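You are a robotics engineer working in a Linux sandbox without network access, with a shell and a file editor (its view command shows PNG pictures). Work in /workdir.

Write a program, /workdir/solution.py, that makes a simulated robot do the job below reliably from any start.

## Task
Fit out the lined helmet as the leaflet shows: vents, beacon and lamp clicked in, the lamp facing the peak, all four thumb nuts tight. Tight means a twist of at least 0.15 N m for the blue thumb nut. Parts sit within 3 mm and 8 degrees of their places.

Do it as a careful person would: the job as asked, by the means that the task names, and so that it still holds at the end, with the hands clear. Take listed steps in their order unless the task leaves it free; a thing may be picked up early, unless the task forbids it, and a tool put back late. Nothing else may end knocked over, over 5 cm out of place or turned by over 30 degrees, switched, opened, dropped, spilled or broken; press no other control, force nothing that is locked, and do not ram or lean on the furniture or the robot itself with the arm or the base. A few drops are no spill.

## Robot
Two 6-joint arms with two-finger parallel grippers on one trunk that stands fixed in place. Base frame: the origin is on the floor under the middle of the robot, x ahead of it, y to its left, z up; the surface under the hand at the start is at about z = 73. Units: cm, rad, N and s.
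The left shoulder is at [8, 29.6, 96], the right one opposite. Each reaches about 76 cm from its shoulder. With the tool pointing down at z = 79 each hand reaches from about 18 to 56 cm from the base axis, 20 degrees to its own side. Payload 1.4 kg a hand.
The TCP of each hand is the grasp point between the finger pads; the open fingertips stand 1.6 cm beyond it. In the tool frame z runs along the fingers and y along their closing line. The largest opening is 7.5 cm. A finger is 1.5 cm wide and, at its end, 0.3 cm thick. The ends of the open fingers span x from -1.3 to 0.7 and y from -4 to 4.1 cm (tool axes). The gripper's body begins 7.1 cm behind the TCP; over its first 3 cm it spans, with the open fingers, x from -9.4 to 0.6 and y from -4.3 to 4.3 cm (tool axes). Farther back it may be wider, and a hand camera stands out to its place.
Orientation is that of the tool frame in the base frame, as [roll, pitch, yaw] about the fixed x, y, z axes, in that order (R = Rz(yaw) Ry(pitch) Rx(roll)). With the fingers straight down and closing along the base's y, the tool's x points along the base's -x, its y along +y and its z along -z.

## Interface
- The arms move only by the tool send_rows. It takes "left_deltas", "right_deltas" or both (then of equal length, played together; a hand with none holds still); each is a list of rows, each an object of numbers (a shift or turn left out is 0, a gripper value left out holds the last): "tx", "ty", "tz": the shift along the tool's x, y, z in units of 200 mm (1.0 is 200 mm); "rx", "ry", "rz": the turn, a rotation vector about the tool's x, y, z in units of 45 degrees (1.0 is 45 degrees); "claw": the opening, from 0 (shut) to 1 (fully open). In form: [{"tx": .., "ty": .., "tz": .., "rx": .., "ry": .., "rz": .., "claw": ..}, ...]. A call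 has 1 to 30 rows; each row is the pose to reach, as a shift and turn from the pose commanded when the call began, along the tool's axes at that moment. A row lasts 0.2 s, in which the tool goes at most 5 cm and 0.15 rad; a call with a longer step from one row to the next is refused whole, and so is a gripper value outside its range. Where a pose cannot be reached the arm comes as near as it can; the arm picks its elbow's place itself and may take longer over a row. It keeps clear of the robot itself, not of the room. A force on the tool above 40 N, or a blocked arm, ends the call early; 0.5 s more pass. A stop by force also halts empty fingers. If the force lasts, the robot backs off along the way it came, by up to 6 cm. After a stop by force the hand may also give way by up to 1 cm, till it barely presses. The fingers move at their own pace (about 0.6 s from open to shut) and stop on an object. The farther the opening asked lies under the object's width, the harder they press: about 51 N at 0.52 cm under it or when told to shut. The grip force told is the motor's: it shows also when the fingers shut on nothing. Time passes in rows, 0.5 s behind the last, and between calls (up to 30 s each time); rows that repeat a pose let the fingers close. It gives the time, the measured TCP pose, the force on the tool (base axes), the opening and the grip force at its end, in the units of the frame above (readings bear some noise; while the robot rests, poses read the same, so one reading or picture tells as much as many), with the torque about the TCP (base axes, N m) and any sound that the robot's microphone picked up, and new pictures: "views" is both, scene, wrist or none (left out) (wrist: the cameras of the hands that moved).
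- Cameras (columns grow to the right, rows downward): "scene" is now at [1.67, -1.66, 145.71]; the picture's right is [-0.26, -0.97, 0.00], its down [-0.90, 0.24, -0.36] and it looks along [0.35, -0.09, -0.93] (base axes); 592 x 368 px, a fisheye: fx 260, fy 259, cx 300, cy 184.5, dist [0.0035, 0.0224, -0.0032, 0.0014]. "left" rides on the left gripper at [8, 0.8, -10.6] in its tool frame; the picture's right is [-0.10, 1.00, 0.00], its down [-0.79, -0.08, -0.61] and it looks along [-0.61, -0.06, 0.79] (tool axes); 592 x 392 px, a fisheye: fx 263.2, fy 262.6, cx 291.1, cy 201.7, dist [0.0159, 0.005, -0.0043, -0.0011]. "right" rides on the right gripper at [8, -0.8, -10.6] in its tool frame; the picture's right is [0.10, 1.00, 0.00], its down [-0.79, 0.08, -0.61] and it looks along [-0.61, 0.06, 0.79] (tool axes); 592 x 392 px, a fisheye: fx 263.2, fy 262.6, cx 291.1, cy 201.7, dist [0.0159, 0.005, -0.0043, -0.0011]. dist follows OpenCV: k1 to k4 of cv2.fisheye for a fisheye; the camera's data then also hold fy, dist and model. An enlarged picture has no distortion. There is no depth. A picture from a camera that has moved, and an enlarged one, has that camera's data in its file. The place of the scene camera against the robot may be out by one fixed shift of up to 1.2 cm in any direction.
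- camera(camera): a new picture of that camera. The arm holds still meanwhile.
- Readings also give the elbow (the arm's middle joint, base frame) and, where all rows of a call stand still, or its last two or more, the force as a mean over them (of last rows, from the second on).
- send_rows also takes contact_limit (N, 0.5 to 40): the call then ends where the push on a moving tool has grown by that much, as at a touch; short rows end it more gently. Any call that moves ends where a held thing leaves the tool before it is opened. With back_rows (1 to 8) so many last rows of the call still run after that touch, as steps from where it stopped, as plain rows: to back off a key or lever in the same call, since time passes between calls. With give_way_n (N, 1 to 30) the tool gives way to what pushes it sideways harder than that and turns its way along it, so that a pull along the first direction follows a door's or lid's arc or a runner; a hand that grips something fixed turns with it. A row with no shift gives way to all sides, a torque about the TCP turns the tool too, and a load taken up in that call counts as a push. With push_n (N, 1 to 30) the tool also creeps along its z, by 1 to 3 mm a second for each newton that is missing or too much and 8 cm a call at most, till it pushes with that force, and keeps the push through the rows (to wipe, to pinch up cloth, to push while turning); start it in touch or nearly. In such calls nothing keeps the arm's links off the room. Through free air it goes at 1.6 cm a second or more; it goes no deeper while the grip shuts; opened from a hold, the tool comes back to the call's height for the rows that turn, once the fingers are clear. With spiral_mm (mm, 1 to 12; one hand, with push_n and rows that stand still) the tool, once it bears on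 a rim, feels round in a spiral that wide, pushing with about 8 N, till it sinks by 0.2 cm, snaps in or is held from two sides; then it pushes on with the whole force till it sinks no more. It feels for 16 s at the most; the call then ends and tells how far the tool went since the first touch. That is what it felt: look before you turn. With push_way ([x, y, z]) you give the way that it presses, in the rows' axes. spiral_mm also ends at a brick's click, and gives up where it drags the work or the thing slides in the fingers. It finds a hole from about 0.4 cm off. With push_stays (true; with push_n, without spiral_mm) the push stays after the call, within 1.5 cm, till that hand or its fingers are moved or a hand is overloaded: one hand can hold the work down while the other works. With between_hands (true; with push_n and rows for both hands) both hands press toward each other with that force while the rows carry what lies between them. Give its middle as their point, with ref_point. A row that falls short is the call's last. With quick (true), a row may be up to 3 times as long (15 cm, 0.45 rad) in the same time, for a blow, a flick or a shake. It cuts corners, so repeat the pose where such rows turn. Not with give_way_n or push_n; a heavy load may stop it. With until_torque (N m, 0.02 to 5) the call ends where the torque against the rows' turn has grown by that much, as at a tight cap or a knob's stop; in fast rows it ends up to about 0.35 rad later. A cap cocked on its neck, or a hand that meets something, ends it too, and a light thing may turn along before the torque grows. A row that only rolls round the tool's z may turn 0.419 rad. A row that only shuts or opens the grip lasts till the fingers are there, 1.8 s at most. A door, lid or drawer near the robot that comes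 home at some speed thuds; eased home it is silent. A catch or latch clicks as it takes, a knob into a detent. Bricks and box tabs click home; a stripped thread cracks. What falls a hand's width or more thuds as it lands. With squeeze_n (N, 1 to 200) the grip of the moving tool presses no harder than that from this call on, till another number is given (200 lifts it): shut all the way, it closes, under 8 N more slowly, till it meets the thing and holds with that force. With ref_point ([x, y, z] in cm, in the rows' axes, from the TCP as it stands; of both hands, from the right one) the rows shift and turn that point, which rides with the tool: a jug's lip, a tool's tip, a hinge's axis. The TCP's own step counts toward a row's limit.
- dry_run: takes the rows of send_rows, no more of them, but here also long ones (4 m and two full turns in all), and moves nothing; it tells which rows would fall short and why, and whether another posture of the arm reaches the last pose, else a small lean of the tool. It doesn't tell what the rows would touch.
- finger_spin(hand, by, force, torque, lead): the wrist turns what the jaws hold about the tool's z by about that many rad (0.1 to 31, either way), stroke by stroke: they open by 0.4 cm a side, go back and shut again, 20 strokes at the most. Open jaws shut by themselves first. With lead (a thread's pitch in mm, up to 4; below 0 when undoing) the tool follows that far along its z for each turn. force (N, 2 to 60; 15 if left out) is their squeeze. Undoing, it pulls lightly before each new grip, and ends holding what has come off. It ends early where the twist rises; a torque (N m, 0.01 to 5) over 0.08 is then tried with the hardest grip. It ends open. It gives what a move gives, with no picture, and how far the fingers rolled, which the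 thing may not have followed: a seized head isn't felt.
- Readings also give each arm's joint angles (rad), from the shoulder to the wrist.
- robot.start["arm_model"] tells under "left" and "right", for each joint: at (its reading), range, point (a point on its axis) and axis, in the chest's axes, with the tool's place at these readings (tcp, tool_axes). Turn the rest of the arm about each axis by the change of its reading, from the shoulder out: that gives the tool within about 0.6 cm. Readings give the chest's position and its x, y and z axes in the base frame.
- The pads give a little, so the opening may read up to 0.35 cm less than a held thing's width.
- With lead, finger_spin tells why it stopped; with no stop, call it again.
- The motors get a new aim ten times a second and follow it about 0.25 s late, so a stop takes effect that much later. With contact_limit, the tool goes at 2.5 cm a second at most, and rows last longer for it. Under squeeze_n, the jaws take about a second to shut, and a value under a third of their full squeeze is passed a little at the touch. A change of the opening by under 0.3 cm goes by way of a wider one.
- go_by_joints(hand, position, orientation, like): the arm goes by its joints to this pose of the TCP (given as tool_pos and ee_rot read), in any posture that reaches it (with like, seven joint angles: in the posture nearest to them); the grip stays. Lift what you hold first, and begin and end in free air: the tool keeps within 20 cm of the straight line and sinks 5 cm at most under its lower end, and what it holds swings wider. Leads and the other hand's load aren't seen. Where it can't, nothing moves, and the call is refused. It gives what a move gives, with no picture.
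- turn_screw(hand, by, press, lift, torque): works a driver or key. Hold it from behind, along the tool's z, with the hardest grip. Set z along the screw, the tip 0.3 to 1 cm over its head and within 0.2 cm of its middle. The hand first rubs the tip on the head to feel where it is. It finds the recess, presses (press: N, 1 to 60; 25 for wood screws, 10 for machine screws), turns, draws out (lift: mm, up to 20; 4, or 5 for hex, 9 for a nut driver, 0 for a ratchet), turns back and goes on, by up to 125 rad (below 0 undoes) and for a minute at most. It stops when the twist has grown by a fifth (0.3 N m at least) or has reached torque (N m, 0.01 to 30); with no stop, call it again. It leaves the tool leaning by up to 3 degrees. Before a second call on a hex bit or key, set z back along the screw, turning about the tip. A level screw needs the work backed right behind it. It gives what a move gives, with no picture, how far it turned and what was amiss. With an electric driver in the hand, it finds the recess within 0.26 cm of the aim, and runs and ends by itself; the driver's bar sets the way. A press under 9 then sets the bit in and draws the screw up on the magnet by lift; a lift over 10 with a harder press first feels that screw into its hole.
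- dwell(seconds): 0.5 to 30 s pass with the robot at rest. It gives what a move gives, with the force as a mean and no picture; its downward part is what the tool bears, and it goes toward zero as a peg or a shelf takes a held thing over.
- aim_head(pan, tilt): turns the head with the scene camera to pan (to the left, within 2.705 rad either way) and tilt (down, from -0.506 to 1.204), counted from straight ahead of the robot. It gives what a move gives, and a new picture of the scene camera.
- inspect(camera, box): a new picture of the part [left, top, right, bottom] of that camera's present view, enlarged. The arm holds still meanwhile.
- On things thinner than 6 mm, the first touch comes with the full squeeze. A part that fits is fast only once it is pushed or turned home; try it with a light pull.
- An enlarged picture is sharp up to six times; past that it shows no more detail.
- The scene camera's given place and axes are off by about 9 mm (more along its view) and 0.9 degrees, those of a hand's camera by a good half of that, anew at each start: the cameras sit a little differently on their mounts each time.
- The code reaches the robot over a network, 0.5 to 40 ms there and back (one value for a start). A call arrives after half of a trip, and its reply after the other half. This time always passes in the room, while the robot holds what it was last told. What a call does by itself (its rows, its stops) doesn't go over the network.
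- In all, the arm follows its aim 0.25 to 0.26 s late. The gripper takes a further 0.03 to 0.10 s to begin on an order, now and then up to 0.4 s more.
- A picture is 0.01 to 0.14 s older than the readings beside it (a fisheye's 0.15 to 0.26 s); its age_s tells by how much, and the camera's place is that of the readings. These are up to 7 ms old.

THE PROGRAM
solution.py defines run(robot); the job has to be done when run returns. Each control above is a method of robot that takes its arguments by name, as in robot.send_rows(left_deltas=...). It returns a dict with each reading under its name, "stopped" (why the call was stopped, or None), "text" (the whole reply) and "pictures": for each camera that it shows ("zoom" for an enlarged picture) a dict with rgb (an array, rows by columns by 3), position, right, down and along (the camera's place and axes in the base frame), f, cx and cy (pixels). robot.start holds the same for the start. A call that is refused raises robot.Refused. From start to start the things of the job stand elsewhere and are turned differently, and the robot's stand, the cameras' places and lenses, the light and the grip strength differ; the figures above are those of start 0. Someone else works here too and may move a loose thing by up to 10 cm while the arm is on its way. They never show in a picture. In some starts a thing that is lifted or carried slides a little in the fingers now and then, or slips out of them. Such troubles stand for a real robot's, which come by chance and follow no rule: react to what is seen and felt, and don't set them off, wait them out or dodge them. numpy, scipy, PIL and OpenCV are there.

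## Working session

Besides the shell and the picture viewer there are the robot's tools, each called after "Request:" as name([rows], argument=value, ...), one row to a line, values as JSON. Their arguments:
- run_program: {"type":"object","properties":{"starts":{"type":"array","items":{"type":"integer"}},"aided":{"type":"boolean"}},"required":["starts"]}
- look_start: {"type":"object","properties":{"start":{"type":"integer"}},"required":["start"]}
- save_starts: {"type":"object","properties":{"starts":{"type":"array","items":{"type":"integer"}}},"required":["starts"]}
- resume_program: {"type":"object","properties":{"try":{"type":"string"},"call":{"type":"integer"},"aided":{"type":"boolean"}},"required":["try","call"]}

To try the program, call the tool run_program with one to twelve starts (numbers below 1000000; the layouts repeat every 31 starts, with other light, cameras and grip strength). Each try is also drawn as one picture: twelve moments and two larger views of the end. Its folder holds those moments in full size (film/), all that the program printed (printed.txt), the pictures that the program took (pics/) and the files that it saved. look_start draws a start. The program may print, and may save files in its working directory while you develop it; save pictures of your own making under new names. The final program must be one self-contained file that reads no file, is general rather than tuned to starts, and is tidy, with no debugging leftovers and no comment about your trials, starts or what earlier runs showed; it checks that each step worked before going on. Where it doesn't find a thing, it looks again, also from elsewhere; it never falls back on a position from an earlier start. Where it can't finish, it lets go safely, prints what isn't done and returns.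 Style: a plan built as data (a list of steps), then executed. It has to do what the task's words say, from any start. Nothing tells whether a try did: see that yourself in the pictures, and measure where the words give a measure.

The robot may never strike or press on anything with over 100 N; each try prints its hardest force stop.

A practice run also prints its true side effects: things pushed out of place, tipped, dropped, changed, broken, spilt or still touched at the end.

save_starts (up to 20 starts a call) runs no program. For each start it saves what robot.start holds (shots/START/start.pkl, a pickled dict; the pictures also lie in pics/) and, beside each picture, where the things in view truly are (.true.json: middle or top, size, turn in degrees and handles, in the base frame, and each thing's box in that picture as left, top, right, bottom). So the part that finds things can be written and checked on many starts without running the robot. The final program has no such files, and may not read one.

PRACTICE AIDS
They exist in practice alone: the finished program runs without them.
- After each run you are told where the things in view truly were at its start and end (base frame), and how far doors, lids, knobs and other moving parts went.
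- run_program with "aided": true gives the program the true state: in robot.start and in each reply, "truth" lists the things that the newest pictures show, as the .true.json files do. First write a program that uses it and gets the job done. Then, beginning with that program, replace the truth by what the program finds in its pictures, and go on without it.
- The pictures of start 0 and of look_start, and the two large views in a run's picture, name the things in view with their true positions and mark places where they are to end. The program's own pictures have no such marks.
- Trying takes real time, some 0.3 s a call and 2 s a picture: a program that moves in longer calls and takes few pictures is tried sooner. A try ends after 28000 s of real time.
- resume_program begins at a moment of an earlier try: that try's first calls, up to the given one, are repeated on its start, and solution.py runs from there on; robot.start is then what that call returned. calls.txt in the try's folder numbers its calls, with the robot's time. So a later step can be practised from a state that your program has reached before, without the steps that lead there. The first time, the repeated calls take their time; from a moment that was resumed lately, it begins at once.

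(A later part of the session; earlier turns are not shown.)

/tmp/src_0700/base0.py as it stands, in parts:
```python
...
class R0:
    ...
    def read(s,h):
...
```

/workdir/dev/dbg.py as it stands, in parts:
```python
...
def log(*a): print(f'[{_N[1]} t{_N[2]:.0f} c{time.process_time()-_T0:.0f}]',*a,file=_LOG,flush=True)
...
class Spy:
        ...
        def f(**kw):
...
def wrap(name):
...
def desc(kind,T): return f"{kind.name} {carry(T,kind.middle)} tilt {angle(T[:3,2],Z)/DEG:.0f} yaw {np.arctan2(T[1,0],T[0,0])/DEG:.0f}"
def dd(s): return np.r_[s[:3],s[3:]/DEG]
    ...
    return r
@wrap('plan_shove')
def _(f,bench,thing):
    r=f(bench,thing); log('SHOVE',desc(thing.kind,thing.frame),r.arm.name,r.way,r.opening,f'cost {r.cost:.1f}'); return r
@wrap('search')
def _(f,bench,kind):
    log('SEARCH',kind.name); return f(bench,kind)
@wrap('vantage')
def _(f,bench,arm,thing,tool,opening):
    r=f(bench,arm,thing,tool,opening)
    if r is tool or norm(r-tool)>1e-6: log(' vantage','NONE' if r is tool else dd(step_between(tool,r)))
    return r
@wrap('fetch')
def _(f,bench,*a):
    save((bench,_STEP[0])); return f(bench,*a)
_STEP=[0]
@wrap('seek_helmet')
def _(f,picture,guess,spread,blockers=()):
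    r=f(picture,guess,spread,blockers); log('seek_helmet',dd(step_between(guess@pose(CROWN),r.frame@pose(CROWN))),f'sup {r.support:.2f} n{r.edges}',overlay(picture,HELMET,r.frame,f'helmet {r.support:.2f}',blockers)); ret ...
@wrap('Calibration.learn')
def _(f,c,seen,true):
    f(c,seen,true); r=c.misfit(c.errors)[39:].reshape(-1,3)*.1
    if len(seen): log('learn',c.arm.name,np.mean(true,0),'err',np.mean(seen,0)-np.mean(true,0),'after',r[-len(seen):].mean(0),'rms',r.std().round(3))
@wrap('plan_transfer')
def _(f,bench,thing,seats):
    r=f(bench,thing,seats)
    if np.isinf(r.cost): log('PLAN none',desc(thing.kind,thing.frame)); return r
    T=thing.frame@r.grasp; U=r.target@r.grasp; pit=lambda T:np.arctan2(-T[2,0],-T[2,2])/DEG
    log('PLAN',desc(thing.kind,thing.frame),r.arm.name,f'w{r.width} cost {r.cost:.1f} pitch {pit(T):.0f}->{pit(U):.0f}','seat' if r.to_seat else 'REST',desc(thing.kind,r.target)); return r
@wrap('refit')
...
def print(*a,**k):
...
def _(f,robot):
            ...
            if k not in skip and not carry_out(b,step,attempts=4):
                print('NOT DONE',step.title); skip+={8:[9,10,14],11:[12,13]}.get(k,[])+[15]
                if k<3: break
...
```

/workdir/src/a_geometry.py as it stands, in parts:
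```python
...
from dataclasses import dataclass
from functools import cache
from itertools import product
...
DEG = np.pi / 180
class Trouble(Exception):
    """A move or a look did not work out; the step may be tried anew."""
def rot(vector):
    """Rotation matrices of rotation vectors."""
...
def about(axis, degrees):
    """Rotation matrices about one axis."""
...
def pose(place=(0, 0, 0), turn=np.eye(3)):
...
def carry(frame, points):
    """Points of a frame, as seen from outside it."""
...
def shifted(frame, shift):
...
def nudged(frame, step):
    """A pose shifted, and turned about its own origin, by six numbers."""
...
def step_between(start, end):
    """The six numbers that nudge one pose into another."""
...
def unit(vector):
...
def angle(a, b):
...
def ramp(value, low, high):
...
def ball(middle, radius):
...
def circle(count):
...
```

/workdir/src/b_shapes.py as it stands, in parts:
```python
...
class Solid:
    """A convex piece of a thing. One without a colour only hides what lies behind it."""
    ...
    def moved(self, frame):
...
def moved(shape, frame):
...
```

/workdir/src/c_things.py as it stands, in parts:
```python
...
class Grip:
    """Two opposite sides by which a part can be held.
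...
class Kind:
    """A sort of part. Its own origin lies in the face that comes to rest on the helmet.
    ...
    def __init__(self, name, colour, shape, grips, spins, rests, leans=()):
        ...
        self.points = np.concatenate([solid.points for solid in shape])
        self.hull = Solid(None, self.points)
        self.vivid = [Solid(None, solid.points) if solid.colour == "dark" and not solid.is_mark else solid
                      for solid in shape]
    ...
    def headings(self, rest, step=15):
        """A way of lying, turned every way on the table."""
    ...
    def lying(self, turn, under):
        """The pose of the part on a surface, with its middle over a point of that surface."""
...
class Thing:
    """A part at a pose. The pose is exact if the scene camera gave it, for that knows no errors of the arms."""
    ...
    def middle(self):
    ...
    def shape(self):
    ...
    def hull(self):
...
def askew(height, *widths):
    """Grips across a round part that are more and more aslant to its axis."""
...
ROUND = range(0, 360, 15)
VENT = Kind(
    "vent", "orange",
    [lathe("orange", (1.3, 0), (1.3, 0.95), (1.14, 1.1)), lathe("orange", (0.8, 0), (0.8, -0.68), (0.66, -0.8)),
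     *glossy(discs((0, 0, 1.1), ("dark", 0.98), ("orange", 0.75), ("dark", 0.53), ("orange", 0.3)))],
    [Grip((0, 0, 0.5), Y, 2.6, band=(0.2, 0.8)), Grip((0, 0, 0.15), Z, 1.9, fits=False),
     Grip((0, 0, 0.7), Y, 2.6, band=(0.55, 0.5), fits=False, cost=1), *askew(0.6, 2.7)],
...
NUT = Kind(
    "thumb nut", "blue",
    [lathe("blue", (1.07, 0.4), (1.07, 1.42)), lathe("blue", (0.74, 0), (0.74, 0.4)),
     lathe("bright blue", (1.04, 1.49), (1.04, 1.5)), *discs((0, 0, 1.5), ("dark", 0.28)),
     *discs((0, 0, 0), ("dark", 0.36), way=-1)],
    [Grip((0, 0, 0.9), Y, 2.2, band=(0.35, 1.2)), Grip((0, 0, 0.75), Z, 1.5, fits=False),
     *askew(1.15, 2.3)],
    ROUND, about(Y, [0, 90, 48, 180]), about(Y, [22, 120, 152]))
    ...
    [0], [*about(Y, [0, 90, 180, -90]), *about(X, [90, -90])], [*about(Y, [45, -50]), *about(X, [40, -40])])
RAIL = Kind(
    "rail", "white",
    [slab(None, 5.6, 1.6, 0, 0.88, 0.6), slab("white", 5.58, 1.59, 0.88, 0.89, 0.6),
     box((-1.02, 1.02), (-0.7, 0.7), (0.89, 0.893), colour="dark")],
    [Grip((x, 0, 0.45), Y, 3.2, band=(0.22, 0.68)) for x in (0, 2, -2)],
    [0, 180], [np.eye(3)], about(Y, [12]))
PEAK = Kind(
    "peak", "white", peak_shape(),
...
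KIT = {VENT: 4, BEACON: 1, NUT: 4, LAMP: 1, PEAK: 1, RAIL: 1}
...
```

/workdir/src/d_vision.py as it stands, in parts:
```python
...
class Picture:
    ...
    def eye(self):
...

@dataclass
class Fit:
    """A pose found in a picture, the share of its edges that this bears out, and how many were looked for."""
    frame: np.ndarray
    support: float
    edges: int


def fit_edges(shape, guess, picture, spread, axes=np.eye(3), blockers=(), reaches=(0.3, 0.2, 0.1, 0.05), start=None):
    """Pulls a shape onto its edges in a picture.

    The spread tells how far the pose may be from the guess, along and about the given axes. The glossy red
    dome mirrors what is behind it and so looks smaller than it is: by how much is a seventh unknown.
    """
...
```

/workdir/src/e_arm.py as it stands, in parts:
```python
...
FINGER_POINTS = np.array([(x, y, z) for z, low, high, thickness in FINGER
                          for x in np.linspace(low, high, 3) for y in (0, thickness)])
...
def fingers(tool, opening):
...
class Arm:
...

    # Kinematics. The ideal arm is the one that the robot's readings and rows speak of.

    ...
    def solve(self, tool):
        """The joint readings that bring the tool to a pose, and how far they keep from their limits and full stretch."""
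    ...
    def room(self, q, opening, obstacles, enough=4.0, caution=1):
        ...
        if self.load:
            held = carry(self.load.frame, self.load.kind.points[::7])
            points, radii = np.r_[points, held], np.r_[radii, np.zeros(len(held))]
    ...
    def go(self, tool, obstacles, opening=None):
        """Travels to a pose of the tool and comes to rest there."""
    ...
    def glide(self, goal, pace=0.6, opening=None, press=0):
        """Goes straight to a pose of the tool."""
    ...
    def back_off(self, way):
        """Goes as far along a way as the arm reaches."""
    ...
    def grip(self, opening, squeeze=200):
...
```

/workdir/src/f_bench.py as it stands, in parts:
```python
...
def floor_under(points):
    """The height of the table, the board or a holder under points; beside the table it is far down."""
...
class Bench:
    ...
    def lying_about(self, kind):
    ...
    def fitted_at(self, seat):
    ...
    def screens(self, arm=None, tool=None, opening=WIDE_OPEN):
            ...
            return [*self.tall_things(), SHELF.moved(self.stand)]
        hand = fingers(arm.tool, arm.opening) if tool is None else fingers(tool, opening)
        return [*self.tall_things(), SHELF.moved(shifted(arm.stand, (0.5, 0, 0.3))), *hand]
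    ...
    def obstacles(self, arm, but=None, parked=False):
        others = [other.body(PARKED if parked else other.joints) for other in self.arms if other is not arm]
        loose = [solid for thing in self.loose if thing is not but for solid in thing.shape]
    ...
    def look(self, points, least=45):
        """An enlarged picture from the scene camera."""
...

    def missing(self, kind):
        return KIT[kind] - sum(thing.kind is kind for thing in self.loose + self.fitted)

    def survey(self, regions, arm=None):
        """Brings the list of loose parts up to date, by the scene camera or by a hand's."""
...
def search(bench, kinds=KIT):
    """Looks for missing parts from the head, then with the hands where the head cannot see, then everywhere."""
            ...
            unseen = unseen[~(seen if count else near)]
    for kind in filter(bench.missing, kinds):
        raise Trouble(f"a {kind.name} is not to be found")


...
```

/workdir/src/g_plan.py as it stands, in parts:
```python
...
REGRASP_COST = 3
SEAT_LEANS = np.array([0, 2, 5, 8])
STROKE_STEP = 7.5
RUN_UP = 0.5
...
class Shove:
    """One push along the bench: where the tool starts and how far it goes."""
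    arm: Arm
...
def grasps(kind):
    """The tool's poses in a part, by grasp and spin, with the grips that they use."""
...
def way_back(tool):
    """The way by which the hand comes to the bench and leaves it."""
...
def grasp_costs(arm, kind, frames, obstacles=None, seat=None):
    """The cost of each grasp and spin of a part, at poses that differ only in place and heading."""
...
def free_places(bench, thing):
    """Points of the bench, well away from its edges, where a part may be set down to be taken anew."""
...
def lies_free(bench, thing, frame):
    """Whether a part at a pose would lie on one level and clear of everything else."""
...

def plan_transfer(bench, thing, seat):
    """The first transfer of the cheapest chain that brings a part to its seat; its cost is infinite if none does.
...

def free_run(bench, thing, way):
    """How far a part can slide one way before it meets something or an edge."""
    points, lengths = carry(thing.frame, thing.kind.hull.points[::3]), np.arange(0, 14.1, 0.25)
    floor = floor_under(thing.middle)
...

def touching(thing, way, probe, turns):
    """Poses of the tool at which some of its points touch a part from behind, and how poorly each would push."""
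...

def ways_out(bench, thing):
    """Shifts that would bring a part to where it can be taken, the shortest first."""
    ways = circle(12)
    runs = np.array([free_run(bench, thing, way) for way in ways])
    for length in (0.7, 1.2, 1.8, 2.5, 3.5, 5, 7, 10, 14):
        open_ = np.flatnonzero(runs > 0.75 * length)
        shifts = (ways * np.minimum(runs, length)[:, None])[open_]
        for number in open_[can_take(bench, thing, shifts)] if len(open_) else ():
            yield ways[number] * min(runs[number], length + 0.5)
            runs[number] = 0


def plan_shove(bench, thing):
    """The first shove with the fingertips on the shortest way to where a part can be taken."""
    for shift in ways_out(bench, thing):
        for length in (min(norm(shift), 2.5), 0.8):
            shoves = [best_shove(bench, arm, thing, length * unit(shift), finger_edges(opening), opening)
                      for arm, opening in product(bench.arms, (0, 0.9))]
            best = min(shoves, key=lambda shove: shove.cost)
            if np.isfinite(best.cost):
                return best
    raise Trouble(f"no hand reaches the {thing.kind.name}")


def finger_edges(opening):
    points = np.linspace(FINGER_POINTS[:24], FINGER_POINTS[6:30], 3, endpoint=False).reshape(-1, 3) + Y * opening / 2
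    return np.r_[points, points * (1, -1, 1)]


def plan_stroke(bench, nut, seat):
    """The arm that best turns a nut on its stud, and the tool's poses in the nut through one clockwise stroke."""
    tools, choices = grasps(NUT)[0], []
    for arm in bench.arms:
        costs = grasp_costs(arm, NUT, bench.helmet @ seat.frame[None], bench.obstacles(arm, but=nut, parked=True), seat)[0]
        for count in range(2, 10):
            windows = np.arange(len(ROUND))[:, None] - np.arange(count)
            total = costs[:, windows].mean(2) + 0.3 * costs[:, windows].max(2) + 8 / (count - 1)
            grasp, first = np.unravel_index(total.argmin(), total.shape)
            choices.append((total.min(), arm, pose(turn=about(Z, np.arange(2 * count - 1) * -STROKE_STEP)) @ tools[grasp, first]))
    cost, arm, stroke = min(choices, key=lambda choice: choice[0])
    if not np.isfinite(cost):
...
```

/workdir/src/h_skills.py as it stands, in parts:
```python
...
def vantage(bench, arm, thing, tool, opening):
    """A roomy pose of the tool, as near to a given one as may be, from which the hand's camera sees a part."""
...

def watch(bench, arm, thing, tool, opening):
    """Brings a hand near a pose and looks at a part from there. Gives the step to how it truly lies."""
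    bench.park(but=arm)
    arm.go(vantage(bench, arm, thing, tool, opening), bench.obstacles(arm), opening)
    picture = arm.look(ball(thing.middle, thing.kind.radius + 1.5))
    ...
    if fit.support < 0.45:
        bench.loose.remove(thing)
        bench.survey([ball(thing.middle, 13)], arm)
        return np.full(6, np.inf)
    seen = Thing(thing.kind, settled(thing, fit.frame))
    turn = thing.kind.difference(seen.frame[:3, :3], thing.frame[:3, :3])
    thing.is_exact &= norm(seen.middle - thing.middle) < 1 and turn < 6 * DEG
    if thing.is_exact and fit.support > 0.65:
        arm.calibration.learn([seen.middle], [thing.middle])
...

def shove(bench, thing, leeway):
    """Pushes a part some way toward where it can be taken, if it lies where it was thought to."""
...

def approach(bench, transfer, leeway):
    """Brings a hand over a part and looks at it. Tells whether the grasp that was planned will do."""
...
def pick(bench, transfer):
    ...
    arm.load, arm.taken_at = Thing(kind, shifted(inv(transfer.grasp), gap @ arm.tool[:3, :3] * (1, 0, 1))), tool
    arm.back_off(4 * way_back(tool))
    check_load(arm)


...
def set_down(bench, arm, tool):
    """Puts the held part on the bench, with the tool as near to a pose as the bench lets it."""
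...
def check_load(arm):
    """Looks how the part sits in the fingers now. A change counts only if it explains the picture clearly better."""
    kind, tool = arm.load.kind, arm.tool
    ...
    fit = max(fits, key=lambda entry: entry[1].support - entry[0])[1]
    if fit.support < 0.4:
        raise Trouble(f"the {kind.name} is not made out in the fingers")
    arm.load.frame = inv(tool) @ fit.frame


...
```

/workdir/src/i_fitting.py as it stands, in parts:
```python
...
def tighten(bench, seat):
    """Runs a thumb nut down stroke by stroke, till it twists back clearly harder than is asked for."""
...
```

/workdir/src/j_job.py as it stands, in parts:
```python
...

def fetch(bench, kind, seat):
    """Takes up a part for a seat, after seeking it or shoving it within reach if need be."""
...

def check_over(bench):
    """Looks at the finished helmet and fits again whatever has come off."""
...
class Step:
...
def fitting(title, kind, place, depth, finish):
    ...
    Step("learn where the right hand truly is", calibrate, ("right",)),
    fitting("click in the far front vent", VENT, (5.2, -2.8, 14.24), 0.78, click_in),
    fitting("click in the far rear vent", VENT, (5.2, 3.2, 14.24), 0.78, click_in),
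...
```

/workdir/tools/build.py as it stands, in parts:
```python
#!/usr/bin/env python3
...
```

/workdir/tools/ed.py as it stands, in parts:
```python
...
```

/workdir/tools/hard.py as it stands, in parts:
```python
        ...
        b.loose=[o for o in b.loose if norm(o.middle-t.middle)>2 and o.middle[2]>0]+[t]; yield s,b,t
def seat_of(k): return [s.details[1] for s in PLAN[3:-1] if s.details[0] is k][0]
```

```bash
cd /workdir; cp -r src /tmp/src_0830; cat > /tmp/e1.py <<'E'
import sys; sys.path.insert(0,'tools')
from ed import sub
sub('c',
("        self.hull = Solid(None, self.points)\n","        self.hull, self.samples = Solid(None, self.points), self.points[::7]\n"),
("""    [Grip((x, 0, 0.45), Y, 3.2, band=(0.22, 0.68)) for x in (0, 2, -2)],
    [0, 180], [np.eye(3)], about(Y, [12]))
""","""    [*(Grip((x, 0, 0.45), Y, 3.2, band=(0.22, 0.68)) for x in (0, 2)), RAKE_GRIP],
    [0, 180], [np.eye(3)], about(Y, [12]))
RAIL.samples = np.array(list(product(np.linspace(-5.5, 5.5, 19), (-1.6, 1.6), (0, 0.88))))
"""),
("RAIL = Kind(\n","RAKE_GRIP = Grip((-4, 0, 0.45), Y, 3.2, band=(0.22, 0.68), fits=False, cost=2)\nRAIL = Kind(\n"),
("""Grip((0, 0, 0.75), Z, 1.5, fits=False),
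     *askew(1.15, 2.3)],""","""Grip((0, 0, 0.75), Z, 1.5, fits=False),
     Grip((0, 0, 1.1), Y, 2.2, band=(0.8, 0.8), fits=False, cost=1), *askew(1.15, 2.3)],"""))
sub('e',
("self.load.kind.points[::7]","self.load.kind.samples"),
("""    # Kinematics. The ideal""",'''    def holding(self, load):
        """This arm with another load, for planning."""
        other = copy.copy(self)
        other.load = load
        return other

    def hand(self, tool, opening):
        """The fingers and their load as solids that hide things."""
        return fingers(tool, opening) + ([self.load.hull.moved(tool)] if self.load else [])

    # Kinematics. The ideal'''))
sub('f',
("fingers(arm.tool, arm.opening) if tool is None else fingers(tool, opening)","arm.hand(arm.tool, arm.opening) if tool is None else arm.hand(tool, opening)"),
("for other in self.arms if other is not arm]","for other in self.arms if other.name != arm.name]"),
("sum(thing.kind is kind for thing in self.loose + self.fitted)","sum(thing.kind is kind for thing in self.loose + self.fitted + held)"),
("    def missing(self, kind):\n","    def missing(self, kind):\n        held = [arm.load for arm in self.arms if arm.load]\n"),
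("""    for kind in filter(bench.missing, kinds):
        raise Trouble(f"a {kind.name} is not to be found")
""",""))
sub('g',
(("@dataclass\nclass Transfer","@dataclass\nclass Shove"),'''@dataclass
class Transfer:
    """One pick and place: the tool's pose in the part, and the part's pose on the bench or at last on its seat."""
    thing: Thing
    arm: Arm
    grasp: np.ndarray
    width: float
    target: np.ndarray
    is_last: bool
    cost: float


'''),
(("def plan_transfer(","def free_run("),'''def grasp_table(bench, thing, frames, seat=None):
    """The costs of holding a part at some poses, clear of obstacles: by pose, by arm and grasp, and by spin."""
    return np.hstack([grasp_costs(arm.holding(None), thing.kind, frames, bench.obstacles(arm, thing, parked=True), seat)
                      for arm in bench.arms])


def plan_chain(bench, thing, ends, targets=None):
    """The first transfer of the cheapest chain to a good hold on a part; its cost is infinite if there is none.

    The ends tell by arm and grasp what it costs to end with that hold, the targets where the tool then goes.
    """
    kind, (tools, grips) = thing.kind, grasps(thing.kind)
    by_spin = grasp_table(bench, thing, thing.frame[None])[0]
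    take, places = by_spin.min(1), free_places(bench, thing)

    def transfer(column, target, is_last, cost):
        arm, grasp = divmod(column, len(grips))
        tool = tools[grasp, by_spin[column].argmin()]
        return Transfer(thing, bench.arms[arm], tool, grips[grasp].width, target @ inv(tool), is_last, cost)

    column = (take + ends).argmin()
    best = transfer(column, np.eye(4) if targets is None else targets[column], True, (take + ends).min())
    if places and best.cost > take.min() + REGRASP_COST + ends.min():
        groups = [np.array([kind.lying(turn, place) for turn in kind.headings(rest, 30) for place in places])
                  for rest in kind.rests]
        frames, spins = np.concatenate(groups), {}
        table = np.block([[grasp_costs(arm, kind, group).min(2) for arm in bench.arms] for group in groups]) + 0.6
        if kind.radius > 3:
            table[[not lies_free(bench, thing, frame) for frame in frames]] = np.inf
        for _ in range(120):
            onward = ends
            for _ in range(3):
                by_way_of = table + REGRASP_COST + (table + onward).min(1, keepdims=True)
                onward = np.minimum(onward, by_way_of.min(0))
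            number, column = np.unravel_index((take + by_way_of).argmin(), table.shape)
            cost = take[column] + by_way_of[number, column]
            if cost >= best.cost:
                break
            if number in spins:
                return transfer(column, frames[number] @ tools[column % len(grips), spins[number][column]], False, cost)
            checked = grasp_table(bench, thing, frames[[number]])[0]
            table[number], spins[number] = checked.min(1), checked.argmin(1)
    return best


def plan_seating(bench, thing, seat):
    """The first transfer toward a seat. If that is hard to reach, the part may lean some degrees toward the robot."""
    frames = nudged(seat.frame, np.outer(SEAT_LEANS, np.r_[0, 0, 0, -DEG * Y]))
    costs = np.hstack([grasp_table(bench, thing, bench.helmet @ frame[None], seat)[0] + lean
                       for frame, lean in zip(frames, SEAT_LEANS)])
    tools = np.hstack([frame @ np.tile(grasps(thing.kind)[0], (2, 1, 1, 1)) for frame in frames])
    return plan_chain(bench, thing, costs.min(1), tools[np.arange(len(costs)), costs.argmin(1)])


def choose_transfer(bench, kind, plan):
    """The transfer of the handiest part of a kind. Those behind the helmet go first, before more is in their way."""
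    things = bench.lying_about(kind)
    behind = [thing for thing in things if thing.middle[0] > 0 and abs(thing.middle[1]) < 22]
    return min(map(plan, behind or things), key=lambda transfer: transfer.cost)


def plan_stroke(bench, nut, seat):
    """The arm that best turns a nut on its stud, and the tool's poses in the nut through one clockwise stroke."""
    tools, choices = grasps(NUT)[0], []
    costs = grasp_table(bench, nut, bench.helmet @ seat.frame[None], seat)[0]
    for count in range(2, 10):
        windows = np.arange(len(ROUND))[:, None] - np.arange(count)
        total = costs[:, windows].mean(2) + 0.3 * costs[:, windows].max(2) + 8 / (count - 1)
        choices.append((total.min(), count, *np.unravel_index(total.argmin(), (2, *tools.shape[:2]))))
    cost, count, arm, grasp, first = min(choices)
    if np.isinf(cost):
        raise Trouble("no hand can turn the thumb nut")
    return bench.arms[arm], pose(turn=about(Z, np.arange(2 * count - 1) * -STROKE_STEP)) @ tools[grasp, first]


# ---------------------------------------------------------------------------- choosing shoves

def take_costs(bench, thing, shifts=np.zeros((1, 3))):
    """How hard a part would be to take if it were shifted by so much."""
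    return grasp_table(bench, thing, shifted(thing.frame, shifts)).min((1, 2))


'''),
("np.arange(0, 14.1, 0.25)","np.arange(0, 22, 0.25)"),
(("def touching(",None),'''def ways_out(bench, thing):
    """Shifts that would make a part clearly easier to take, the best first and one for each way."""
    ways = circle(12)
    runs = [free_run(bench, thing, way) for way in ways]
    trials = [(number, min(run, length)) for number, run in enumerate(runs)
              for length in (0.7, 1.2, 2, 3, 4.5, 7, 10, 14, 20) if run > 0.75 * length]
    shifts = np.array([np.zeros(3), *(ways[number] * length for number, length in trials)])
    here, *costs = take_costs(bench, thing, shifts) + norm(shifts, axis=1) / 6
    found = {}
    for cost, (number, length) in sorted(zip(costs, trials)):
        if cost < here - 0.8:
            found.setdefault(number, ways[number] * min(runs[number], length + 0.5))
    return list(found.values())[:6]


def touching(thing, way, probe, height, turns):
    """Poses of the tool at which some of its points touch a part from behind, and how poorly each would push."""
    axes, under = np.c_[way, np.cross(Z, way), Z], np.r_[thing.middle[:2], floor_under(thing.middle)]
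    part = (carry(thing.frame, thing.kind.points) - under) @ axes
    ahead, aside, up = np.moveaxis(probe @ (np.swapaxes(turns, 1, 2) @ axes), -1, 0)
    lift = height - up.min(1)
    low, lowest = (up + lift[:, None] < max(level, height + 0.4) for level in (part[:, 2].max(), 0))
    front, foot = (np.where(some, ahead, -np.inf).max(1) for some in (low, lowest))
    face = low & (ahead > front[:, None] - 0.25)
    left, right = np.where(face, aside, -np.inf).max(1), np.where(face, aside, np.inf).min(1)
    places = under + np.c_[part[:, 0].min() - front, -(left + right) / 2, lift] @ axes.T
    return pose(places, turns), 2 * ramp(left - right, 3, 0.3) ** 2 + 3 * ramp(front - foot, 0.2, 1.2)


def way_up(tool, way):
    """The way by which the hand leaves the bench without catching a part that it has pushed."""
    back = way_back(tool)
    return 3 * unit(back - np.multiply.outer(np.maximum(back @ way, 0), way))


def best_shove(bench, arm, load, thing, shift):
    """Searches the turns of the tool for the best one to shove a part with; the cost is infinite if none does."""
    random, way, obstacles = np.random.default_rng(3), unit(shift), bench.obstacles(arm, but=thing, parked=True)
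    opening, height = (RAKE_GRIP.width, 0.6) if load else (0, 0.4)
    finger = np.linspace(FINGER_POINTS[:24], FINGER_POINTS[6:30], 3, endpoint=False).reshape(-1, 3) + Y * opening / 2
    probe = np.concatenate([finger, finger * (1, -1, 1), *([carry(load.frame, load.kind.samples)] if load else [])])
    turns = Rotation.random(6000, random_state=random).as_matrix()
    turns = turns[turns[:, 2, 2] < -0.2]
    for spread in (0.12, 0.06, 0.03, 0.015, 0):
        tools, costs = touching(thing, way, probe, height, turns)
        tools = shifted(tools, np.array([-RUN_UP * way, shift])[:, None])
        q, slack = arm.solve(np.r_[tools, shifted(tools, way_up(tools, way))])
        slack, room = slack.min(0), np.full(len(turns), -9.0)
        some = np.argsort(-np.minimum(slack, 0.1), kind="stable")[:500]
        room[some] = arm.holding(load).room(q[:, some], opening, obstacles, height, caution=3).min(0)
        fault = np.maximum(0.06 - slack, 0) * 5 + np.maximum(0.1 - room, 0)
        costs += ramp(slack, 0.3, 0.06) + 1.5 * ramp(room, height, 0.1) + 50 * fault + 9 * (fault > 0)
        best = np.argsort(costs)[:15]
        turns = np.r_[turns[best], rot(random.normal(0, spread, (150, 3))) @ turns[np.tile(best, 10)]]
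    return Shove(arm, tools[0, best[0]], way, norm(shift), np.inf if fault[best[0]] else costs[best[0]])


def plan_shove(bench, thing, shifts, hands):
    """The best first shove toward one of some shifts, by pairs of an arm and what it holds."""
    best = Shove(None, None, None, 0, np.inf)
    for rank, shift in enumerate(shifts):
        for (arm, load), share in product(hands, (1, 0.3)):
            handicap = 0.5 * rank + (share < 1)
            if handicap < best.cost:
                shove = best_shove(bench, arm, load, thing, unit(shift) * min(norm(shift), share * (5 if load else 2.5)))
                shove.cost += handicap
                best = min(best, shove, key=lambda shove: shove.cost)
    return best


def rake_costs(bench, thing, shifts):
    """By arm and grasp, how poorly the rail would shove a part if it stuck out ahead of the fingers."""
    tools, grips = grasps(RAIL)
    costs = np.full((2, len(grips)), np.inf)
    for (side, arm), pitch in product(enumerate(bench.arms), (35, 45)):
        chosen = np.isclose(tools[:, 0, 0, 2], np.sin(pitch * DEG)) & (tools[:, 0, 2, 2] < 0) & (tools[:, 0, 0, 0] < 0)
        for grasp in np.flatnonzero(chosen & [grip is RAKE_GRIP for grip in grips]):
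            costs[side, grasp] = 2 * plan_shove(bench, thing, shifts, [(arm, Thing(RAIL, inv(tools[grasp, 0])))]).cost
    return costs.ravel()


'''),
(('    """One push along the bench','@cache'),'''    """One push along the bench: where the tool starts, and which way and how far the part goes."""
    arm: Arm
    tool: np.ndarray
    way: np.ndarray
    length: float
    cost: float


'''))
sub('h',
("""def watch(bench, arm, thing, tool, opening):""","""def watch(bench, arm, thing, tool, opening=None):"""),
("arm.go(vantage(bench, arm, thing, tool, opening), bench.obstacles(arm), opening)","arm.go(vantage(bench, arm, thing, tool, opening or arm.opening), bench.obstacles(arm), opening)"),
(("def shove(","def approach("),'''def shove(bench, thing, push, leeway):
    """Pushes a part, if it lies where it was thought to, and looks where it has gone."""
    arm, lift = push.arm, way_up(push.tool, push.way)
    arm.grip(0)
    step = watch(bench, arm, thing, shifted(push.tool, lift))
    if norm(step[:3]) < 0.3 + leeway and norm(step[3:]) < 20 * DEG:
        arm.go(shifted(push.tool, lift), bench.obstacles(arm))
        arm.glide(push.tool, pace=0.4)
        thing.frame, thing.is_exact = shifted(thing.frame, push.length * push.way), False
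        arm.glide(shifted(push.tool, (push.length + RUN_UP) * push.way), pace=0.2)
        arm.back_off(-RUN_UP * push.way)
        arm.back_off(lift)
        watch(bench, arm, thing, arm.tool)


'''),
("""    arm.back_off(4 * way_back(tool))
    check_load(arm)
""","""    arm.back_off(4 * way_back(tool))
    check_load(arm)
"""),
('''    """Looks how the part sits in the fingers now. A change counts only if it explains the picture clearly better."""''',
'''    """Looks how the part sits in the fingers now, and tells whether it is made out.

    A change counts only if it explains the picture clearly better.
    """'''),
("""    if fit.support < 0.4:
        raise Trouble(f"the {kind.name} is not made out in the fingers")
    arm.load.frame = inv(tool) @ fit.frame
""","""    if fit.support > 0.4:
        arm.load.frame = inv(tool) @ fit.frame
    return fit.support > 0.4
"""))
sub('i',
("        check_load(arm)\n        line_up","        if not check_load(arm):\n            raise Trouble(f\"the {arm.load.kind.name} is not made out in the fingers\")\n        line_up"))
sub('j',
(("def fetch(","def check_over("),'''def fetch(bench, kind, plan):
    """Takes up a part. If need be it is first sought, shoved within reach, or set down and taken anew."""
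    for count in range(25):
        if bench.missing(kind):
            search(bench, [kind])
        if not bench.lying_about(kind):
            raise Trouble(f"a {kind.name} is not to be found")
        transfer = choose_transfer(bench, kind, plan)
        if np.isinf(transfer.cost):
            if not bring_near(bench, transfer.thing):
                break
        elif approach(bench, transfer, leeway=0.07 * (count % 5)):
            pick(bench, transfer)
            if transfer.is_last:
                return transfer
            set_down(bench, transfer.arm, transfer.target @ inv(transfer.arm.load.frame))
    raise Trouble(f"no hand can take the {kind.name}")


def bring_near(bench, thing):
    """Shoves a part to where it is easier to take, and tells whether there was a way to.

    Where the fingertips would do that poorly, the rail serves as a rake.
    """
    arms, shifts, count = bench.arms, ways_out(bench, thing), 0
    rails = [rail for rail in bench.lying_about(RAIL) if rail is not thing]
    if rails and plan_shove(bench, thing, shifts, [(arm, None) for arm in arms]).cost > 2:
        plan = partial(plan_chain, bench, ends=rake_costs(bench, thing, shifts))
        if np.isfinite(plan(rails[0]).cost):
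            arms = [fetch(bench, RAIL, plan).arm]
    while count < 10:
        push = plan_shove(bench, thing, ways_out(bench, thing), [(arm, arm.load) for arm in arms])
        if np.isinf(push.cost):
            break
        shove(bench, thing, push, leeway=0.1 * (count % 3))
        count += 1
        if thing not in bench.loose:
            break
    if arms[0].load:
        check_load(arms[0])
        set_down(bench, arms[0], arms[0].taken_at)
    return count > 0


def gather(bench):
    """Seeks the parts that are hidden from the head, and brings those within reach that no hand can take."""
    if any(map(bench.missing, KIT)):
        search(bench)
    for thing in list(bench.loose):
        for _ in range(3):
            if thing in bench.loose and np.isinf(take_costs(bench, thing)):
                bring_near(bench, thing)


def fit_part(bench, kind, seat, finish):
    if not bench.fitted_at(seat):
        transfer = fetch(bench, kind, partial(plan_seating, bench, seat=seat))
        arm, over = transfer.arm, shifted(bench.helmet @ transfer.target, (seat.depth + 1.1) * Z)
        arm.go(over @ inv(arm.load.frame), bench.obstacles(arm))
        finish(bench, arm, transfer.target, seat)
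    if kind is NUT:
        tighten(bench, seat)


'''),
('''    fitting("click in the far front vent"''','''    Step("bring every part within reach", gather, ()),
    fitting("click in the far front vent"'''))
sub('a',("from functools import cache","from functools import cache, partial"))
sub('h',
("""        bench.loose.remove(thing)
        bench.survey([ball(thing.middle, 13)], arm)
        return np.full(6, np.inf)
""","""        bench.loose.remove(thing)
        known = list(bench.loose)
        bench.survey([ball(thing.middle, 13)], arm)
        for found in [other for other in bench.lying_about(thing.kind) if other not in known][:1]:
            bench.loose[bench.loose.index(found)], thing.frame, thing.is_exact = thing, found.frame, False
        return np.full(6, np.inf)
"""))
sub('dev/dbg.py',
(("@wrap('plan_shove')","@wrap('vantage')"),'''@wrap('plan_shove')
def _(f,bench,thing,shifts,hands):
    r=f(bench,thing,shifts,hands); log('SHOVE?',desc(thing.kind,thing.frame),[(a.name[0],bool(l)) for a,l in hands],np.array(shifts[:2]).ravel(),*([r.arm.name,r.way*r.length,'z',r.tool[:3,2]] if r.cost<99 else []),f'cost {r.cost:.1f}'); return r
_SH=[0]
@wrap('shove')
def _(f,bench,thing,push,leeway):
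    _SH[0]=(bench,thing)
    try: f(bench,thing,push,leeway)
    finally: _SH[0]=0
@wrap('Arm.glide')
def _(f,arm,goal,*a,**k):
    f(arm,goal,*a,**k)
    if _SH[0]:
        bench,thing=_SH[0]; log(' SHOVING',dd(step_between(goal,arm.tool)),'F',arm.wrench[:3],f's{_N[1]}')
        if SHOVE_PICS: n=_N[1]; cv2.imwrite(f's{n}.jpg',np.hstack([cv2.resize(c.look(ball(thing.middle,7)).rgb,(400,400)) for c in (arm,bench)])[...,::-1])
SHOVE_PICS=True
@wrap('search')
def _(f,bench,kinds=KIT):
    log('SEARCH',[k.name for k in kinds if bench.missing(k)]); return f(bench,kinds)
'''),
("""@wrap('plan_transfer')
def _(f,bench,thing,seats):
    r=f(bench,thing,seats)""","""@wrap('plan_chain')
def _(f,bench,thing,*a,**k):
    r=f(bench,thing,*a,**k)"""),
("r.to_seat","r.is_last"),
("{8:[9,10,14],11:[12,13]}.get(k,[])+[15]","{9:[10,11,15],12:[13,14]}.get(k,[])+[16]"))
E
python3 /tmp/e1.py; python3 tools/build.py dbg; python3 tools/lint.py
cat > /tmp/a.py <<'E'
exec(open('/workdir/tools/hard.py').read())
for s,b,t in cases():
    o=[]; t0=time.time(); m=t.middle; hands=[(a,None) for a in b.arms]
    if np.isinf(take_costs(b,t)):
        sh=ways_out(b,t); c=plan_shove(b,t,sh,hands).cost; o.append(f'bare {c:.1f}')
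        if c>2:
            e=rake_costs(b,t,sh); tr=plan_chain(b,b.lying_about(RAIL)[0],e); o.append(f'RAKE {e[e<99]} chain {tr.cost:.1f} {tr.is_last}')
            a,g=divmod(e.argmin(),len(e)//2); hands=[(b.arms[a],Thing(RAIL,inv(grasps(RAIL)[0][g,0])))]
        for i in range(7):
            v=plan_shove(b,t,ways_out(b,t),hands)
            if v.cost>99: break
            o.append(f'{v.arm.name[0]}{v.way[:2]*v.length}c{v.cost:.1f}t{angle(v.tool[:3,2],-Z)/DEG:.0f}'); t.frame=shifted(t.frame,v.way*v.length)
    print(s,t.kind.name,m[:2],*o,f'take {take_costs(b,t)[0]:.1f} all {plan_seating(b,t,seat_of(t.kind)).cost:.1f}',f'{time.time()-t0:.0f}s',flush=True)
E
sed -i 's/PLAN\[3:-1\]/PLAN[4:-1]/' tools/hard.py; OMP_NUM_THREADS=1 timeout 550 python3 /tmp/a.py
```

```text
2248 lines
8 long lines
1 vent [16.5  7.6] take 3.9 all 10.9 2s
2 vent [16.9  3.9] bare 3.3 RAKE [0.9  1.23 2.02 2.88] chain 6.4 True l[0. 5.]c0.5t54 take 0.7 all 5.1 14s
2 thumb nut [15.5 -7.7] take 0.9 all 2.7 0s
3 thumb nut [14.4 -0.8] bare 6.8 RAKE [4.72 5.21 4.96 5.4 ] chain 7.0 True l[ 2.5  -4.33]c2.4t49 take 1.8 all 5.5 28s
7 vent [15.07  4.7 ] take 2.8 all 5.3 0s
9 beacon [20.68 33.48] take 4.8 all 10.3 3s
12 vent [13.9 -5.9] take 2.0 all 6.7 2s
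12 thumb nut [-19.8 -31.7] take 0.7 all 1.6 0s
13 thumb nut [-20.8 -38.4] bare 2.7 RAKE [10.09 12.23 13.85 13.92] chain 17.7 False l[-0. -5.]c5.0t46 l[-0. -5.]c4.1t52 take 1.3 all 3.9 40s
13 thumb nut [-20.3  -6.6] bare 1.7 l[0.  2.5]c1.7t35 l[0.  2.5]c3.0t36 l[0.  2.5]c1.7t35 l[0.  2.5]c2.9t34 r[-0.   -0.75]c3.9t33 l[0.   0.75]c3.5t34 r[-0.   -0.75]c3.9t33 take inf all inf 81s
14 vent [16.3  9.1] bare inf RAKE [2.74 4.79] chain 12.2 False l[0. 5.]c1.4t60 l[0. 5.]c0.5t62 l[-2.5  0. ]c0.4t55 take 3.9 all 11.8 15s
14 vent [11.9 30.4] take 0.5 all 7.4 2s
14 rail [-18.8  -34.18] take 0.2 all 8.4 0s
15 vent [13.8 -4.1] take 2.1 all 7.1 3s
```

```bash
cd /workdir; cat > /tmp/c.py <<'E'
exec(open('/workdir/tools/hard.py').read())
for i,(s,b,t) in enumerate(cases()):
  if i==9:
   print(b.arms[0].stand[:3,3],b.arms[1].stand[:3,3],b.stand[:3,3])
   for t in (t,up(VENT,-20,0)):
    xs=np.arange(-18.8,-21.5,-.6); ys=np.arange(-56,40.1,1.5)
    b.loose=[t]; print(s,t.kind.name,t.middle,'y',ys[0],ys[-1]); t0=time.time()
    for x in xs:
        c=take_costs(b,t,np.c_[0*ys+x-t.middle[0],ys-t.middle[1],0*ys])
        print(f'{x:6.1f}',''.join('.' if np.isinf(v) else str(min(9,int(v))) for v in c))
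    print('      ',''.join('^' if abs(y-t.middle[1])<=.75 else '|' if abs(y)<.75 else ' ' for y in ys),time.time()-t0)
E
OMP_NUM_THREADS=1 timeout 550 python3 /tmp/c.py
```

```text
[-36.84  -9.8  -73.06] [-36.03 -11.29 -73.22] [-38.64  -8.82 -73.68]
13 thumb nut [-20.3   -6.6    0.75] y -56.0 40.0
 -18.8 0000000000012111111111111111111223........33322221111111111110000
 -19.4 0000000000011100000000000000001223.........3322101221100000000000
 -20.0 000000000011100000000000000000123........334322111.2.100000000000
 -20.6 01111111111111111111110000001113.............3311111..30000000000
 -21.2 03...............................................1...........0000
                                        ^   |                            27.193753957748413
13 vent [-20.     0.     0.96] y -56.0 40.0
 -18.8 00000000000000000000000000000001222.......21211000000000000000000
 -19.4 0000000000000000000000000000000012........21100000000000000000000
 -20.0 000000000000000000000000000000012222..222223211000110000000000000
 -20.6 00000000111111111000000000000123...............111112100000000000
 -21.2 02...............................................1...........0000
                                            ^                            27.042128086090088
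```

Request:
look_start(start=13)

```text
t: 0.0
left_tool_pos: [31.22, 34.71, 102.32]
left_ee_rot: [3.136, -0.002, 3.135]
left_ft_force: [0.2, -0.6, -0.1]
left_torque: [-0.01, -0.02, -0.03]
left_width: 7.5
left_finger_force: 0.1
left_joint angles: [-0.154, 0.119, 0.0, 1.527, 1.496, 1.576, -0.161]
left_elbow: [11.1, 30.82, 122.21]
right_tool_pos: [39.78, -30.21, 88.38]
right_ee_rot: [-3.138, 0.002, -3.142]
right_ft_force: [-0.1, 0.2, 0.3]
right_torque: [0.0, -0.02, -0.01]
right_width: 7.5
right_finger_force: 0.1
right_joint angles: [-0.003, 0.469, 0.0, 1.628, 1.042, 1.574, -0.003]
right_elbow: [19.91, -30.1, 119.49]
chest position: [-0.01, 0.0, 96.0]
chest axes: [[1.0, 0.0, 0.0], [0.0, 1.0, 0.0], [0.0, 0.0, 1.0]]
head pan, tilt: [0.337, 1.031]
pictures: runs/022_start13/pics/000_scene.png, runs/022_start13/pics/000_right.png, runs/022_start13/pics/000_left.png
```

View /workdir/runs/022_start13/pics/000_scene.png

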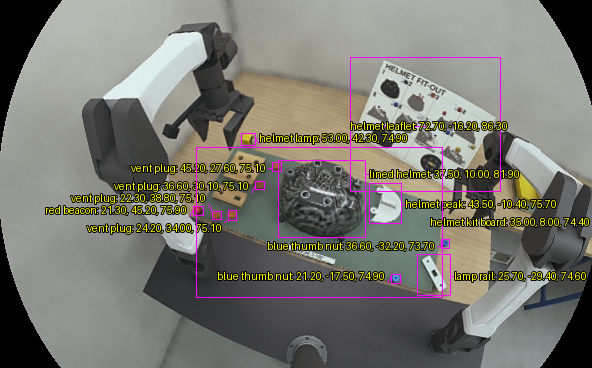

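```bash
cd /workdir; cat > /tmp/e1.py <<'E'
import sys; sys.path.insert(0,'tools')
from ed import sub
sub('g',
(("def ways_out(","def touching("),'''def ways_out(bench, thing):
    """Shifts that would make a part clearly easier to take even if it strays a little, each with its cost."""
    ways = circle(12)
    runs = [free_run(bench, thing, way) for way in ways]
    shifts = np.array([np.zeros(3)] + [way * min(run, length) for way, run in zip(ways, runs)
                                       for length in (1, 2, 3.2, 4.8, 7, 10, 14, 20) if run > 0.75 * length])
    toil = norm(shifts, axis=1) / 8
    costs = take_costs(bench, thing, shifts) + toil
    found = {}
    for number in np.argsort(costs)[:20]:
        if costs[number] < costs[0] - 1:
            way = tuple(unit(shifts[number]).round(2))
            cost = np.minimum(take_costs(bench, thing, shifts[number] + 0.35 * circle(3)), 7).mean() + toil[number]
            found[way] = min(found.get(way, (np.inf,)), (cost, number))
    return [(cost, shifts[number]) for cost, number in sorted(found.values())[:5] if cost < costs[0] - 1]


'''),
(("def plan_shove(","def rake_costs("),'''def plan_shove(bench, thing, aims, hands):
    """The best first shove on one of the ways out, by one of some pairs of an arm and its load."""
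    best = Shove(None, None, None, 0, np.inf)
    for (cost, shift), (arm, load), share in product(aims, hands, (1, 0.3)):
        handicap = cost - aims[0][0] + 2 * (share < 1)
        if handicap < best.cost:
            shove = best_shove(bench, arm, load, thing, unit(shift) * min(norm(shift), share * (5 if load else 3)))
            shove.cost += handicap
            best = min(best, shove, key=lambda shove: shove.cost)
    return best


'''),
("def rake_costs(bench, thing, shifts):","def rake_costs(bench, thing, aims):"),
("2 * plan_shove(bench, thing, shifts, [(arm","plan_shove(bench, thing, aims, [(arm"))
sub('j',
(("    arms, shifts, count =","    while count < 10"),'''    arms, aims, count = bench.arms, ways_out(bench, thing), 0
    rails = [rail for rail in bench.lying_about(RAIL) if rail is not thing]
    bare = plan_shove(bench, thing, aims, [(arm, None) for arm in arms]).cost
    if rails and bare > 2:
        costs = rake_costs(bench, thing, aims)
        plan = partial(plan_chain, bench, ends=2 * costs)
        if costs.min() < bare - 1 and np.isfinite(plan(rails[0]).cost):
            arms = [fetch(bench, RAIL, plan).arm]
'''))
sub('dev/dbg.py',("np.array(shifts[:2]).ravel()","*[np.r_[s[:2],c] for c,s in shifts[:2]]"))
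E
python3 /tmp/e1.py; sed -i 's/^            a,g=divmod(e.argmin(),len(e)\/\/2); hands=/            a,g=divmod(e.argmin(),len(e)\/\/2)\n            if e.min()<c-1: hands=/' /tmp/a.py; sed -i 's/    if np.isinf(take_costs(b,t)):/    if take_costs(b,t)<3.5: continue\n    else:/' /tmp/a.py; OMP_NUM_THREADS=1 timeout 550 python3 /tmp/a.py
```

```text
1 vent [16.5  7.6] bare inf RAKE [1.32 0.82] chain 7.6 False l[0. 1.]c0.8t67 take 2.5 all 8.9 14s
2 vent [16.9  3.9] bare 4.5 RAKE [0.45 0.62 1.01 1.44] chain 4.9 True l[0. 5.]c0.5t54 take 0.7 all 5.1 20s
3 thumb nut [14.4 -0.8] bare inf RAKE [1.84 1.99 1.54 1.93] chain 4.1 True r[0. 5.]c1.5t43 r[2.4  4.16]c3.7t61 take 0.8 all 3.3 34s
9 beacon [20.68 33.48] bare 2.8 RAKE [0. 0.] chain 7.0 False l[-4.33  2.5 ]c0.0t49 take 0.7 all 3.0 17s
13 thumb nut [-20.8 -38.4] bare 1.1 r[-0. -3.]c1.1t48 r[-0. -3.]c0.9t48 r[-0. -3.]c0.9t48 take 1.6 all 4.2 40s
13 thumb nut [-20.3  -6.6] bare 4.2 RAKE [3.68 3.83 2.8  3.08] chain 10.4 False r[-0. -5.]c2.8t63 take 1.4 all 2.2 35s
14 vent [16.3  9.1] bare inf RAKE [1.37 2.39] chain 9.8 False l[0. 5.]c1.4t60 l[0. 5.]c0.0t62 l[0. 5.]c0.0t61 l[0. 5.]c0.0t62 l[0. 5.]c0.0t62 take 1.9 all 8.8 16s
```

```bash
cd /workdir; python3 - <<'E'
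import sys; sys.path.insert(0,'tools')
from ed import sub
sub('j',("np.isinf(take_costs(bench, thing)):\n                bring_near(bench, thing)","take_costs(bench, thing) > 3.5 and not bring_near(bench, thing):\n                break"),
("brings those within reach that no hand can take.","brings those nearer that a hand can hardly take."))
E
python3 tools/build.py dbg; echo "STOP=5" >> solution.py
```

```text
2251 lines
```

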